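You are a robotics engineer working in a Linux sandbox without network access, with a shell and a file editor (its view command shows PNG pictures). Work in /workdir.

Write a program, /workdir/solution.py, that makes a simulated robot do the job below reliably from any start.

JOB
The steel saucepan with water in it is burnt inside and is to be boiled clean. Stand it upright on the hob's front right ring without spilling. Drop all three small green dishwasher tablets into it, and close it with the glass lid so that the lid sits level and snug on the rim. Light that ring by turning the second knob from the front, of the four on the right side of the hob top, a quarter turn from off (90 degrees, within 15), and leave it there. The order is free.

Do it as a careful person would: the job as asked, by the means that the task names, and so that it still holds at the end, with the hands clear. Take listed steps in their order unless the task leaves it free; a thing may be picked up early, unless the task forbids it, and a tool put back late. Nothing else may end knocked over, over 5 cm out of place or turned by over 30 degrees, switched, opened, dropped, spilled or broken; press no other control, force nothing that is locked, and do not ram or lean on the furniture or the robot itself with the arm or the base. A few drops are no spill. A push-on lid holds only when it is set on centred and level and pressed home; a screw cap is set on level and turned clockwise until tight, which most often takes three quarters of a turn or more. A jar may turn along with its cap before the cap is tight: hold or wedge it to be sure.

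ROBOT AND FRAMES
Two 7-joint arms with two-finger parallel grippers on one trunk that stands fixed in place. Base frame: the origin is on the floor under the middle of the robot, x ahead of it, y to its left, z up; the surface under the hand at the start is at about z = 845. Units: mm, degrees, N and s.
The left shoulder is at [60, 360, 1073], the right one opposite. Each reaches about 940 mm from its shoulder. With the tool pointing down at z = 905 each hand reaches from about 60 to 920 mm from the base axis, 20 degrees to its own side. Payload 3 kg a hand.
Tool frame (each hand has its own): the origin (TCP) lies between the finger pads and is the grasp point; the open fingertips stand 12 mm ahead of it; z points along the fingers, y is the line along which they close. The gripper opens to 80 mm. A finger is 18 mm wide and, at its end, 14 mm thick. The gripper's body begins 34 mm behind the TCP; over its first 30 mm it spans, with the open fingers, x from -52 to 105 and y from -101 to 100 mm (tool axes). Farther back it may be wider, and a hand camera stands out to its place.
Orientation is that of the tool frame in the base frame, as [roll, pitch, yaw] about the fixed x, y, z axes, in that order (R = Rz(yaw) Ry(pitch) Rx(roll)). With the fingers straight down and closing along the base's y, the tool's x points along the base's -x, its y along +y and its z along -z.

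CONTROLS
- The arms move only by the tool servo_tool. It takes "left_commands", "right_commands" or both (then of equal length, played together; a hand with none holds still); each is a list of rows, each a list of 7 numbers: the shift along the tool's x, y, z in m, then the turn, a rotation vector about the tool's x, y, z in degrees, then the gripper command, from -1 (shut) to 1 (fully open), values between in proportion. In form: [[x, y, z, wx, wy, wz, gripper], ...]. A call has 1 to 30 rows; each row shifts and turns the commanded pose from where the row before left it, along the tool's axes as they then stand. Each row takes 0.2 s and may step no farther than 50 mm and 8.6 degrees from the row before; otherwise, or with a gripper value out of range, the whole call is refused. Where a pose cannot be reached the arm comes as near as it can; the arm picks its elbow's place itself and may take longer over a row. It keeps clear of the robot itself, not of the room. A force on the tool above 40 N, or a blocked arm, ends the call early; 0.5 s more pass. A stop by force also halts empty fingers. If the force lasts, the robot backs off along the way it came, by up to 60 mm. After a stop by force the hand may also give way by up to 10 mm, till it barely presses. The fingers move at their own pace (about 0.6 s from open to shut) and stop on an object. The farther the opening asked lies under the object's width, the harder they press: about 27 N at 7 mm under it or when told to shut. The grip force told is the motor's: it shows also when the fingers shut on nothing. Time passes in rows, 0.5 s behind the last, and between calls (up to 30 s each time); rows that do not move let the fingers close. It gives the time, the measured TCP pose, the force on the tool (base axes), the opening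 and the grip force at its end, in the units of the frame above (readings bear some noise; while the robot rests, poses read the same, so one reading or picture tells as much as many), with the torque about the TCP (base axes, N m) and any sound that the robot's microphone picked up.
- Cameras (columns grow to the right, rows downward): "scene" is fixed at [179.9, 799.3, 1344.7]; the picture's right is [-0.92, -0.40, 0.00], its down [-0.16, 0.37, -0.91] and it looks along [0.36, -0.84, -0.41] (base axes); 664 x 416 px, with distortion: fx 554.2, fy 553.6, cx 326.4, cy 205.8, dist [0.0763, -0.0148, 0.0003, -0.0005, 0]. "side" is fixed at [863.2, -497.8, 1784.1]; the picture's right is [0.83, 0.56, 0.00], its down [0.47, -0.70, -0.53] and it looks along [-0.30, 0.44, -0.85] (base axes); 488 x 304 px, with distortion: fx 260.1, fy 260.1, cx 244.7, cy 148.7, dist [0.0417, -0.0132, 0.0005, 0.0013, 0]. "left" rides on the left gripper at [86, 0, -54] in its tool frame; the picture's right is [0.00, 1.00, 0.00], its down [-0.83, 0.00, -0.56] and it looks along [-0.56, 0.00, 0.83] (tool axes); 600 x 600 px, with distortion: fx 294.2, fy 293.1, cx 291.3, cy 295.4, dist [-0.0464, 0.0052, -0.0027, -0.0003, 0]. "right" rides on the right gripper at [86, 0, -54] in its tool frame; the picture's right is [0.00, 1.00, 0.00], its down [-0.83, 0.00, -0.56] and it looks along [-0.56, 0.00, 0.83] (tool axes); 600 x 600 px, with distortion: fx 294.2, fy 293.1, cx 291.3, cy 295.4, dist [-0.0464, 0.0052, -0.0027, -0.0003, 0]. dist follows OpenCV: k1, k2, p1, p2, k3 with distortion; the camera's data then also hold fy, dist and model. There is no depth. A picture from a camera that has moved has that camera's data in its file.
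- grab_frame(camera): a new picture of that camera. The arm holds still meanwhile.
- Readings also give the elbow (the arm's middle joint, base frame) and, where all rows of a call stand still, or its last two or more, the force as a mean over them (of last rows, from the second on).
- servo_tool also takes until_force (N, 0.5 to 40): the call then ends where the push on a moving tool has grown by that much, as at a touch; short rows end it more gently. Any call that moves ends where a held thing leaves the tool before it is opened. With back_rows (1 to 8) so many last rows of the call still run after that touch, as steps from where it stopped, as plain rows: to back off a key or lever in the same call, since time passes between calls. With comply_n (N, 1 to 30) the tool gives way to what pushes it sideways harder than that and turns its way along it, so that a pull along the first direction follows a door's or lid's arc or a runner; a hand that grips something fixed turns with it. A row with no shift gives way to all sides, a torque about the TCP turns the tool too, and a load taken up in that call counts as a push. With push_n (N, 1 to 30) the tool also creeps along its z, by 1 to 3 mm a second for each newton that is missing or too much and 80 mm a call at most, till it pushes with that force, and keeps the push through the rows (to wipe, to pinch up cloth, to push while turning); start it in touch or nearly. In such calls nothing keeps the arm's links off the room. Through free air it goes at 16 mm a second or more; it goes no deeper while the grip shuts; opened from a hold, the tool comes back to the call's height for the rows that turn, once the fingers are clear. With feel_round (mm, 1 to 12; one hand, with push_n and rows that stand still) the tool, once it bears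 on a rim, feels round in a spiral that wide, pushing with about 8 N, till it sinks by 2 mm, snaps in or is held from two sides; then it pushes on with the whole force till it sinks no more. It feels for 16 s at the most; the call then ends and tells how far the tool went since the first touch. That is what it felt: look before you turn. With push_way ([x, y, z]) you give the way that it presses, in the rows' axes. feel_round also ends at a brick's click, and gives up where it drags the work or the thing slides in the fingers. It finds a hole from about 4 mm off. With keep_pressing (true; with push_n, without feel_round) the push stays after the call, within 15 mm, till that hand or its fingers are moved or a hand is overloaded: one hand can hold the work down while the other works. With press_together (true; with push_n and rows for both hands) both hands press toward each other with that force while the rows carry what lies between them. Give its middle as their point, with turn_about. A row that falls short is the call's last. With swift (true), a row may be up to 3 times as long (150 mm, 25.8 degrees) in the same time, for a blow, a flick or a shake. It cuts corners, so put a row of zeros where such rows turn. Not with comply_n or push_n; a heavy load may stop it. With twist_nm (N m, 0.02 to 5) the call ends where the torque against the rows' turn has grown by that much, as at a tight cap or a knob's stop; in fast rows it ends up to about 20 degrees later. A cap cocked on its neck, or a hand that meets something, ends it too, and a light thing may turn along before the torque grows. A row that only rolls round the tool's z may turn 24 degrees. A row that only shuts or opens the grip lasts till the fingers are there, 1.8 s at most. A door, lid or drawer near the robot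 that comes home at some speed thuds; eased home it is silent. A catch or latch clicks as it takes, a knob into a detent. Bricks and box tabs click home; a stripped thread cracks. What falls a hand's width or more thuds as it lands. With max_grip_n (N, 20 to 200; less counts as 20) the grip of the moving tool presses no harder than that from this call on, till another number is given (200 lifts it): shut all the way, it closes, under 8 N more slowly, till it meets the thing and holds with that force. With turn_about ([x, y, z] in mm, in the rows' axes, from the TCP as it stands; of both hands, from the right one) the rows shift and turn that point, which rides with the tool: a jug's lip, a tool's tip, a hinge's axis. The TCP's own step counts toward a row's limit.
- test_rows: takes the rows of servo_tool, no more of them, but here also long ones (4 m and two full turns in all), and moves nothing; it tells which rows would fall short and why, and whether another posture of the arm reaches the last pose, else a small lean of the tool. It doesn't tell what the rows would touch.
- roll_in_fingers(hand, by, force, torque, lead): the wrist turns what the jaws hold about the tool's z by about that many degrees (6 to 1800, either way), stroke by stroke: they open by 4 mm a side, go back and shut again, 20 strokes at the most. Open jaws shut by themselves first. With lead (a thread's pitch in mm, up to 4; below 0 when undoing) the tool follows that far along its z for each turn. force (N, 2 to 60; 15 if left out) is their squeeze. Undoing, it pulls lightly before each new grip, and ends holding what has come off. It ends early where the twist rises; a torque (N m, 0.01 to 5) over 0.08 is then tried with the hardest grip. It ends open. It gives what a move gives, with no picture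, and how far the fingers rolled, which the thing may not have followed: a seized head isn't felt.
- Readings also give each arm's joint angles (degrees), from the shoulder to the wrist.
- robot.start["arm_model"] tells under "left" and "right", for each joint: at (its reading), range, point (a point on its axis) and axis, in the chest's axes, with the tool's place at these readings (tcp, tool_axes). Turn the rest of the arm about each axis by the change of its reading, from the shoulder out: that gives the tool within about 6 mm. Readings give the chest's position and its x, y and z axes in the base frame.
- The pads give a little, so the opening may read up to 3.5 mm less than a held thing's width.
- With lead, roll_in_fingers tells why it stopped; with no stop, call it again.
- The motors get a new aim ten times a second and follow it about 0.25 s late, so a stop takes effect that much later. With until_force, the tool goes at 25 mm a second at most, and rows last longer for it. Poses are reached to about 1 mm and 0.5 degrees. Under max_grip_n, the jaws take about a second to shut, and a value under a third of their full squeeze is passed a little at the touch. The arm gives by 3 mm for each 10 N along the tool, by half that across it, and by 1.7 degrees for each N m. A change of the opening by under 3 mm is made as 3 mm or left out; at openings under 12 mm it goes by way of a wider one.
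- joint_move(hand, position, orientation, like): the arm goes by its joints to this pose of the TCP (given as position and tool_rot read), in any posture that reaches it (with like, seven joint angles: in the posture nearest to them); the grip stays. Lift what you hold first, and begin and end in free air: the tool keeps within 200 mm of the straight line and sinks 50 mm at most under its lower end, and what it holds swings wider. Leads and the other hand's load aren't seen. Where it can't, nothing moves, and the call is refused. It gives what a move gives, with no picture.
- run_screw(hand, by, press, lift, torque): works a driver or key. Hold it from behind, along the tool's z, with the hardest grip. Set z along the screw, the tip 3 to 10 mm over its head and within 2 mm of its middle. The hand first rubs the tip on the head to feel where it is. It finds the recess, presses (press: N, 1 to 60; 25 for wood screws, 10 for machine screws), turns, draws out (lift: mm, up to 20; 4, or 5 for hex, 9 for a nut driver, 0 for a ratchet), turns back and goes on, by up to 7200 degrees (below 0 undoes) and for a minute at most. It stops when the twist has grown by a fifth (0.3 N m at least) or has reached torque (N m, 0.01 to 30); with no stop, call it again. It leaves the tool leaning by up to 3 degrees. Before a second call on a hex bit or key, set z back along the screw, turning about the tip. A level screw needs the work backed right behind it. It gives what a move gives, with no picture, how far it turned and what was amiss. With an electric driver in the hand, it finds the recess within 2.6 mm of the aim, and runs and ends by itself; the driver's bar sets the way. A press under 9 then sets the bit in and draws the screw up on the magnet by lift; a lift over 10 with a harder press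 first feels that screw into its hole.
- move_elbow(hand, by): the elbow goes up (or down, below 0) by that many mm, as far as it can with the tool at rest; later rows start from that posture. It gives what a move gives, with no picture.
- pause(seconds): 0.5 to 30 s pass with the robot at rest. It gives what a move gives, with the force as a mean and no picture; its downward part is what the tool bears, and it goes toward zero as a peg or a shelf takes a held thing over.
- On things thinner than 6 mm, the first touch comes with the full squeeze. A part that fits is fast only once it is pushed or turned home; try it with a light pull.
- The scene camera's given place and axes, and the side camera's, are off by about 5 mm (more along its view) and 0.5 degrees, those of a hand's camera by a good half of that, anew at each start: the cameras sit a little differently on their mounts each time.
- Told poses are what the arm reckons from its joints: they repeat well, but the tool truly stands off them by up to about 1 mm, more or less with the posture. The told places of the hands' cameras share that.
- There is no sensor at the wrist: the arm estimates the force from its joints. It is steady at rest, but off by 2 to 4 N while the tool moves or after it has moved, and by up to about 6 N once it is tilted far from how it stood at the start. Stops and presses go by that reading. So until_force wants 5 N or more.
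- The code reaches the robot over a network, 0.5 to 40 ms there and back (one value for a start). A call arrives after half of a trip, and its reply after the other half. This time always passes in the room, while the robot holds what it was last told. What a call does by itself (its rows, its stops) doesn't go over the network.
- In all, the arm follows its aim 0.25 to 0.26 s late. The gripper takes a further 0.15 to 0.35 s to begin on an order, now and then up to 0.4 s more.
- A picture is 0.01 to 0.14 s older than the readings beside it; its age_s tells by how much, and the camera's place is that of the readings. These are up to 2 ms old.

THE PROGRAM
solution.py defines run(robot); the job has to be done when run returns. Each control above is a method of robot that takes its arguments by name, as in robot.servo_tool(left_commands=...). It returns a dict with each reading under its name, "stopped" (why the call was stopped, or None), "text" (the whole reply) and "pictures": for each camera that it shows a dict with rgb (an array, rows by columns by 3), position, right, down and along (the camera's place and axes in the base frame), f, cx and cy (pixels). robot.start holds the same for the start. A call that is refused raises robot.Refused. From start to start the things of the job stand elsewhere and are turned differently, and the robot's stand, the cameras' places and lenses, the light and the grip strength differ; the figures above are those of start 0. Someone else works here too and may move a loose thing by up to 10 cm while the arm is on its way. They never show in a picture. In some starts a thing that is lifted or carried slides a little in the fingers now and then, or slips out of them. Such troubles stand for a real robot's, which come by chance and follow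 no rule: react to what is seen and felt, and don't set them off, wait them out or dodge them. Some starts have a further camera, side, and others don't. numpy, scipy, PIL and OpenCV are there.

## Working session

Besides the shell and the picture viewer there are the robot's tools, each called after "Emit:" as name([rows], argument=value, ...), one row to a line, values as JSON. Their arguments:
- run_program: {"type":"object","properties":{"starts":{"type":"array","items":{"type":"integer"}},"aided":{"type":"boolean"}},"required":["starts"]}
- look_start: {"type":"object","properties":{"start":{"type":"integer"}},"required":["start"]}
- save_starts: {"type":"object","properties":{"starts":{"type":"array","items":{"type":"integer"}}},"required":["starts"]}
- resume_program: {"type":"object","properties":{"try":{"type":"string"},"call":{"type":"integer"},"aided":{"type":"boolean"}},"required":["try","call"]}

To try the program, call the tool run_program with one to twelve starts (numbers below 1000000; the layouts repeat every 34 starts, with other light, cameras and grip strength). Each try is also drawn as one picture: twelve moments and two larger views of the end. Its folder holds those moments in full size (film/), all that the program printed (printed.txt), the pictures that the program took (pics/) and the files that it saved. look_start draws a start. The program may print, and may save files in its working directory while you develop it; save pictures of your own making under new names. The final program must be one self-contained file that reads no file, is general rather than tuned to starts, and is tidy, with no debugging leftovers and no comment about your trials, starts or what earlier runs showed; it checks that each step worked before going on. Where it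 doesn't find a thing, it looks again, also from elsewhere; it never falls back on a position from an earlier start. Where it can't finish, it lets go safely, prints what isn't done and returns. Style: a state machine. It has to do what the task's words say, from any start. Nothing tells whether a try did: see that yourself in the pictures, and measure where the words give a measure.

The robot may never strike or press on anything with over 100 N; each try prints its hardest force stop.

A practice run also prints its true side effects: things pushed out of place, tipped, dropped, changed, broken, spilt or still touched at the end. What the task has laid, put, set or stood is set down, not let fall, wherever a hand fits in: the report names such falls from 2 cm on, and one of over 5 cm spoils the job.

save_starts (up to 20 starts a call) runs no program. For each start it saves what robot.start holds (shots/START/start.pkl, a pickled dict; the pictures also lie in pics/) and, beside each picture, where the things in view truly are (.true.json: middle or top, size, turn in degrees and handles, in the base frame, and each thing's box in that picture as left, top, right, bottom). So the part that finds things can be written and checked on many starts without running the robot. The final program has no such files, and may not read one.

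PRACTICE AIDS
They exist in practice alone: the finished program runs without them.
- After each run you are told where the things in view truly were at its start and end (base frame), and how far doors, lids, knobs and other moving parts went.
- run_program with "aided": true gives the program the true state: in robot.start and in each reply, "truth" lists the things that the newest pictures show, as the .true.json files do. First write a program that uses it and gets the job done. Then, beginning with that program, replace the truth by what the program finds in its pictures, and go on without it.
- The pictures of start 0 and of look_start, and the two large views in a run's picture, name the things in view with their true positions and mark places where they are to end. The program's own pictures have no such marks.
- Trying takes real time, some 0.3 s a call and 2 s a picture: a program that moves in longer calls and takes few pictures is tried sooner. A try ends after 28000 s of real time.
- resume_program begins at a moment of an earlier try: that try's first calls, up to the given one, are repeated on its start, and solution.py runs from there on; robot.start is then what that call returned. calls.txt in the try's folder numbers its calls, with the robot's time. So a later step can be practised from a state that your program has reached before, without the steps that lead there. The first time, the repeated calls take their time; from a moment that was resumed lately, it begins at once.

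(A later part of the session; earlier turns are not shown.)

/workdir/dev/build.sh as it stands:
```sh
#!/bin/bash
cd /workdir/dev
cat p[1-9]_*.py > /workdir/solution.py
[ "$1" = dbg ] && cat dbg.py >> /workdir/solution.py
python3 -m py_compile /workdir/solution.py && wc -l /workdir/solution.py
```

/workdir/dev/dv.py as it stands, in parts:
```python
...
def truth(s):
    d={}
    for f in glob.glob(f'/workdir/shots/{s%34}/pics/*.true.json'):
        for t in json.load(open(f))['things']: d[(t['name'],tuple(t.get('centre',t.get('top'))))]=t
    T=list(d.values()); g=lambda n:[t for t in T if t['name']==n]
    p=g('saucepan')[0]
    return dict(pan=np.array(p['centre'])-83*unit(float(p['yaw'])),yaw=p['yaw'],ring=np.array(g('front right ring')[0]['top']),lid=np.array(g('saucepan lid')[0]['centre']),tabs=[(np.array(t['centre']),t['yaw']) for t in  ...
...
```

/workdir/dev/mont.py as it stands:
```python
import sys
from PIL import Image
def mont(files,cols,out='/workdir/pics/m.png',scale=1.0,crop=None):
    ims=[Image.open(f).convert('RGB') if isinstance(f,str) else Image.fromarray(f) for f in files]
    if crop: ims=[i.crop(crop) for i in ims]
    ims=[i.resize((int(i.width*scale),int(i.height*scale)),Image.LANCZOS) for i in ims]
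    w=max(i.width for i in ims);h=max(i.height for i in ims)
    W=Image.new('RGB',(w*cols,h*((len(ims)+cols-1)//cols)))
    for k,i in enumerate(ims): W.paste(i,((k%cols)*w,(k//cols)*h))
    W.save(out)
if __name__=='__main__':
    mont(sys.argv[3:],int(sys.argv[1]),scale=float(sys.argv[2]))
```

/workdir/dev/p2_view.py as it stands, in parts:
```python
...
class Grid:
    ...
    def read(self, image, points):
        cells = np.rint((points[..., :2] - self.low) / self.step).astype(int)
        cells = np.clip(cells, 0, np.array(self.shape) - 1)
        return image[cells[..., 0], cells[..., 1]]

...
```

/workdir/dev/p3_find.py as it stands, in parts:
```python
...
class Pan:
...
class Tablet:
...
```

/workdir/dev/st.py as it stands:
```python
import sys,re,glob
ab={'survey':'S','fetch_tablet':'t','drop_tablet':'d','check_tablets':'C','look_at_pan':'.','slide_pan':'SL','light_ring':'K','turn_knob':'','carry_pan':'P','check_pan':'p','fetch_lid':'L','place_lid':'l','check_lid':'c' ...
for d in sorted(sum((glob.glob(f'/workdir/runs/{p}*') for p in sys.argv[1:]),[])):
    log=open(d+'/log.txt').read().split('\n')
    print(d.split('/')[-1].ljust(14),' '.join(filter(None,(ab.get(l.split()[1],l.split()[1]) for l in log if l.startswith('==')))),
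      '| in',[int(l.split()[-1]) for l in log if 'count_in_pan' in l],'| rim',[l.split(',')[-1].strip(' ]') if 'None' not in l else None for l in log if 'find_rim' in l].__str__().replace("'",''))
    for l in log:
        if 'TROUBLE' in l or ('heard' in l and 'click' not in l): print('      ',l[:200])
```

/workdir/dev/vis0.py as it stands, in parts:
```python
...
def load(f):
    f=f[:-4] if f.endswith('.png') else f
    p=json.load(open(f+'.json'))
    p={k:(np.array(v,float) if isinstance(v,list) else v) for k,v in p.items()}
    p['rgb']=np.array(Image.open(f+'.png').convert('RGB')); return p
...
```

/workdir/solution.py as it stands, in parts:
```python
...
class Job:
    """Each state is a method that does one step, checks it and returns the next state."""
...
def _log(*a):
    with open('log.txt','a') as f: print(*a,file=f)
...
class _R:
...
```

```bash
cd /workdir/dev; cat > mv.py <<'E'
import sys,re,glob,json,numpy as np
from dv import truth
for d in sorted(sum((glob.glob(f'/workdir/runs/{p}*') for p in sys.argv[1:]),[])):
    log=open(d+'/log.txt').read().split('\n'); T=truth(int(d.split('start')[-1]))
    l=next((l for l in log if 'Tablet(' in l),'')
    tabs=[np.array(eval(x)) for x in re.findall(r'top=array\((\[[^\]]*\])',l)]
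    e=[round(min(np.hypot(*(t-c)[:2]) for c,_ in T['tabs'])) for t in tabs]
    pans=[np.array(eval(x)) for l in log if 'Pan(' in l and 'plan_' not in l for x in re.findall(r'rim=array\((\[[^\]]*\])',l)]
    gr=[np.array(eval(x)) for l in log if 'plan_tablet_grasp' in l for x in re.findall(r'position=array\((\[[^\]]*\])',l)]
    print(d.split('/')[-1],'tabs',e,'grasps',[round(min(np.hypot(*(t-c)[:2]) for c,_ in T['tabs'])) for t in gr[1::2]],'pan',[round(np.hypot(*(p-T['pan'])[:2])) for p in pans])
E
python3 mv.py 014 015 019
```

```text
014_start1 tabs [2, 2, 3] grasps [2, 2, 2] pan [3, 2, 2, 47, 46]
014_start21 tabs [1, 1, 1] grasps [1, 1, 1] pan [2, 1, 1]
014_start5 tabs [3, 2, 3] grasps [2, 2, 2] pan [3, 3, 4]
014_start9 tabs [2, 3, 3] grasps [6, 1, 1] pan [3, 3, 3, 2, 63, 63]
015_start10 tabs [1, 1, 1] grasps [2, 1, 3] pan [1, 1, 1]
015_start11 tabs [1, 2, 2] grasps [1, 1, 1] pan [0, 1, 2]
015_start13 tabs [2, 2, 0] grasps [1, 1, 2] pan [2, 0, 0, 122, 122]
015_start15 tabs [1, 0, 2] grasps [1, 1, 1] pan [1, 2, 2, 53, 54, 110, 109]
015_start4 tabs [3, 2, 2] grasps [2, 2, 3] pan [2, 2, 2, 37, 37]
015_start6 tabs [2, 3, 3] grasps [2, 1, 6] pan [4, 2, 4, 18, 17]
015_start7 tabs [2, 2, 2] grasps [1, 1, 1] pan [2, 2, 2, 540, 516, 544, 528, 524, 542]
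015_start8 tabs [1, 2, 1] grasps [] pan [1]
019_start36 tabs [1, 1, 1] grasps [1, 1, 1] pan [2, 2, 1]
019_start37 tabs [2, 2, 3] grasps [1, 1, 1] pan [2, 0, 1]
019_start46 tabs [1, 2, 3] grasps [0, 1, 2] pan [3, 3, 3, 120, 119]
019_start48 tabs [1, 1, 2] grasps [1, 1, 1] pan [2, 1, 0, 74, 74]
019_start50 tabs [1, 1, 2] grasps [1, 1, 1] pan [2, 1, 1, 110, 110]
019_start51 tabs [1, 2, 1] grasps [1, 2, 1] pan [2, 3, 3, 42, 42]
019_start52 tabs [1, 1, 1] grasps [0, 1, 1] pan [2, 0, 1]
019_start54 tabs [3, 5, 4] grasps [2, 3, 2] pan [2, 3, 4]
019_start56 tabs [2, 3, 3] grasps [1, 1, 1] pan [2, 1, 2]
019_start57 tabs [1, 2, 0] grasps [1, 1, 2] pan [4, 3, 3, 58, 58]
019_start7 tabs [2, 2, 2] grasps [1, 1, 1] pan [2, 2, 2]
019_start8 tabs [1, 2, 1] grasps [1, 2, 1] pan [2, 0, 1, 58, 58]
```

```bash
cd /workdir; sed -n '/== carry_pan/,/== survey/p' runs/015_start7/log.txt | sed -n 10,32p | cut -c1-260; echo; cat runs/016_start7/log.txt | cut -c1-250 | head -12; echo; cat runs/017_start7/log.txt | cut -c1-250 | head -20; cat runs/017_start7/printed.txt | cut -c1-600 | head -20
```

```text
  72 l n17 t151.0 [601.9, -117.6, 967.2] [-179.8, 19.9, 179.5] F [0.2, -0.3, 1.4] gap 39.7 ez 1296 
  73 l n5 t153.5 [602.0, -117.7, 921.6] [-179.8, 19.9, 179.4] F [-0.7, -0.1, 1.2] gap 39.7 ez 1279 
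  74 l n1 t154.8 [601.0, -118.2, 921.6] [-179.3, 20.0, 179.0] F [-3.7, 0.8, 1.7] gap 5.3 ez 1280 
  75 r n1 t156.7 [598.7, -387.8, 928.1] [179.8, 0.0, -90.6] F [-0.8, 0.0, 2.6] gap 23.8 ez 1369 
  76 l n5 t158.2 [602.6, -117.7, 940.2] [-179.2, 19.9, 179.0] F [-1.3, -3.7, -3.6] gap 5.3 ez 1287 
  76 r n5 t158.2 [599.9, -387.3, 946.3] [179.8, 0.0, -90.6] F [-1.4, 3.1, -6.2] gap 23.8 ez 1374 
  77 l n30 t160.3 [603.6, -95.9, 1023.5] [179.5, 20.1, 178.1] F [0.4, -0.8, -7.7] gap 16.1 ez 1322 stopped in row 8 (right hand): the held thing left the tool; the commanded pose is now the measured one
  77 r n30 t160.3 [595.2, -367.2, 1030.0] [-180.0, 0.1, -91.7] F [-3.7, -1.1, 2.2] gap 0.0 ez 1388 stopped in row 8 (right hand): the held thing left the tool; the commanded pose is now the measured one
   TROUBLE stopped in row 8 (right hand): the held thing left the tool; the commanded pose is now the measured one
== recover 160.3
== free_hands 160.3
  78 l n7 t162.3 [601.2, -117.5, 946.2] [-179.7, 19.9, 179.5] F [-0.4, 0.8, -5.2] gap 6.7 ez 1291 
  79 l n9 t164.3 [602.2, -117.1, 926.6] [-179.1, 20.0, 179.6] F [-0.6, 0.4, -2.2] gap 4.9 ez 1284 stopped in row 8 (left hand): the force on the tool changed by as much as was asked; the commanded pose now lies on the row's line, as far along as the tool got
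  80 l n1 t165.4 [602.5, -117.5, 926.4] [-179.9, 19.8, 179.3] F [-0.4, 0.4, 1.7] gap 25.1 ez 1282 
  81 r n1 t166.6 [595.3, -367.4, 1029.6] [179.9, 0.1, -91.7] F [-4.7, -0.5, 1.9] gap 19.9 ez 1388 
  82 l n4 t167.9 [602.6, -116.9, 1079.9] [-179.9, 19.8, 179.3] F [0.7, 0.3, 0.2] gap 25.1 ez 1325 
  83 r n2 t168.8 [595.1, -367.3, 1079.9] [179.9, 0.1, -91.7] F [-4.7, 0.9, 0.0] gap 19.9 ez 1392 
== survey 168.8
== carry_pan 342.3
  161 l n11 t345.5 [439.1, 549.0, 1173.4] [-180.0, 0.1, -179.8] F [-1.1, 0.3, -0.1] gap 80.0 ez 1316 
== look_at_pan 345.5
   TROUBLE the right hand cannot look at [575. 347. 978.]
   TROUBLE the right hand cannot look at [575. 347. 978.]


   l 158.2 [602.5, -117.7, 940.1] [-1.3, -3.7, -3.6] [-0.33, 0.09, -0.38] 5.3 21.1 
   r 158.2 [599.7, -387.3, 946.2] [-1.4, 3.1, -6.2] [0.05, -0.2, 0.09] 23.8 21.0 
   l 159.5 [602.6, -117.8, 970.6] [-0.6, -4.1, -6.0] [-0.2, 0.12, -0.32] 5.3 21.5 
   r 159.5 [600.5, -387.3, 975.9] [-1.3, 2.3, -6.4] [0.28, -0.19, 0.14] 23.8 21.0 
   PAN [ 601. -199.  942.] -90.0 0 [892.0, 992.0]
   l 160.9 [602.8, -117.5, 1000.8] [-1.0, -3.6, -3.4] [-0.21, 0.15, -0.3] 5.5 20.6 
   r 160.9 [600.0, -387.3, 1006.6] [-2.4, 1.2, -3.5] [0.16, -0.31, -0.09] 23.8 20.9 
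   PAN [ 601. -199.  972.] -90.0 0 [923.0, 1022.0]
   l 162.5 [603.1, -117.8, 1022.4] [-0.2, -0.4, -8.0] [0.63, 0.16, 0.07] 15.4 20.8 stopped in row 3 (right hand): the held thing left the tool;
   r 162.5 [599.9, -388.2, 1026.9] [-2.7, 0.1, 1.5] [-0.02, -0.12, 0.03] 0.0 14.8 stopped in row 3 (right hand): the held thing left the tool;
   PAN [ 612. -164.  913.] -81.0 31 [776.0, 1051.0]cat: runs/016_start7/log.txt: No such file or directory
cat: runs/017_start7/log.txt: No such file or directory
```

```bash
cd /workdir/dev; cat > mkfault.py <<'E'
import pickle,sys,os
# usage: mkfault.py "{layout:(state,occurrence,hand,call-in-state-with-both/any,frac)}"
F=eval(sys.argv[1]); tab={}
for s,f in F.items():
    st=pickle.load(open(f'/workdir/shots/{s}/start.pkl','rb')); tab[tuple(st['left_position'])+tuple(st['right_position'])]=f
os.system('./build.sh dbg')
open('/workdir/solution.py','a').write('''
_FAULTS=%r
_cur=[None]; _cnt=Counter(); _calls=[0]
def _track(name):
    f=getattr(Job,name)
    def g(self,*a):
        _cur[0]=name; _cnt[name]+=1; _calls[0]=0
        try: return f(self,*a)
        finally: _cur[0]=None
    g.__name__=name; setattr(Job,name,g)
for _n in ('drop_tablet','carry_pan','place_lid'): _track(_n)
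class _F:
    def __init__(s,r):
        s.r=r; s.start=r.start; s.Refused=r.Refused
        key=np.r_[r.start['left_position'],r.start['right_position']]
        s.f=_FAULTS[min(_FAULTS,key=lambda k:np.abs(np.array(k)-key).sum())]; _log('FAULT planned',s.f)
    def grab_frame(s,**k): return s.r.grab_frame(**k)
    def servo_tool(s,**k):
        hs=[h for h in ('left','right') if h+'_commands' in k]
        if s.f and _cur[0]==s.f[0] and _cnt[_cur[0]]==s.f[1] and (_cur[0]!='carry_pan' or len(hs)==2):
            _calls[0]+=1
            if _calls[0]==s.f[3]:
                h=s.f[2] or hs[0]; n=max(1,round(len(k[hs[0]+'_commands'])*s.f[4])); s.f=None
                s.r.servo_tool(**{x+'_commands':k[x+'_commands'][:n] for x in hs})
                s.r.servo_tool(**{h+'_commands':[[0,0,0,0,0,0,1]]})
                o=s.r.servo_tool(**{h+'_commands':[[0,0,0,0,0,0,-1]]})
                t=s.r.grab_frame(camera='scene'); _log('FAULT now',[(x['name'],x['centre'],x.get('tilt')) for x in t.get('truth',[]) if x['name'] in ('saucepan','saucepan lid','dishwasher tablet')])
                o=dict(o); o['stopped']='the held thing left the tool'; return o
        return s.r.servo_tool(**k)
def run(robot):
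    Job(_R(_F(robot))).run()
'''%tab)
E
python3 mkfault.py "{0:('drop_tablet',1,None,1,0.3),1:('drop_tablet',2,None,1,0.6),2:('drop_tablet',3,None,1,0.8),3:('carry_pan',1,'right',2,0.2),4:('carry_pan',1,'right',2,0.7),5:('carry_pan',1,'right',3,0.4),6:('carry_pan',1,'left',2,0.2),7:('carry_pan',1,'left',3,0.4),8:('place_lid',1,None,1,0.25),9:('place_lid',1,None,1,0.5),10:('place_lid',1,None,1,0.75),11:('place_lid',1,None,1,1.0)}"; python3 -m py_compile ../solution.py; sed -i "s/if 'TROUBLE' in l or/if 'TROUBLE' in l or 'FAULT' in l or/; s/l\[:200\]/l[:260]/" st.py
```

```text
1274 /workdir/solution.py
```

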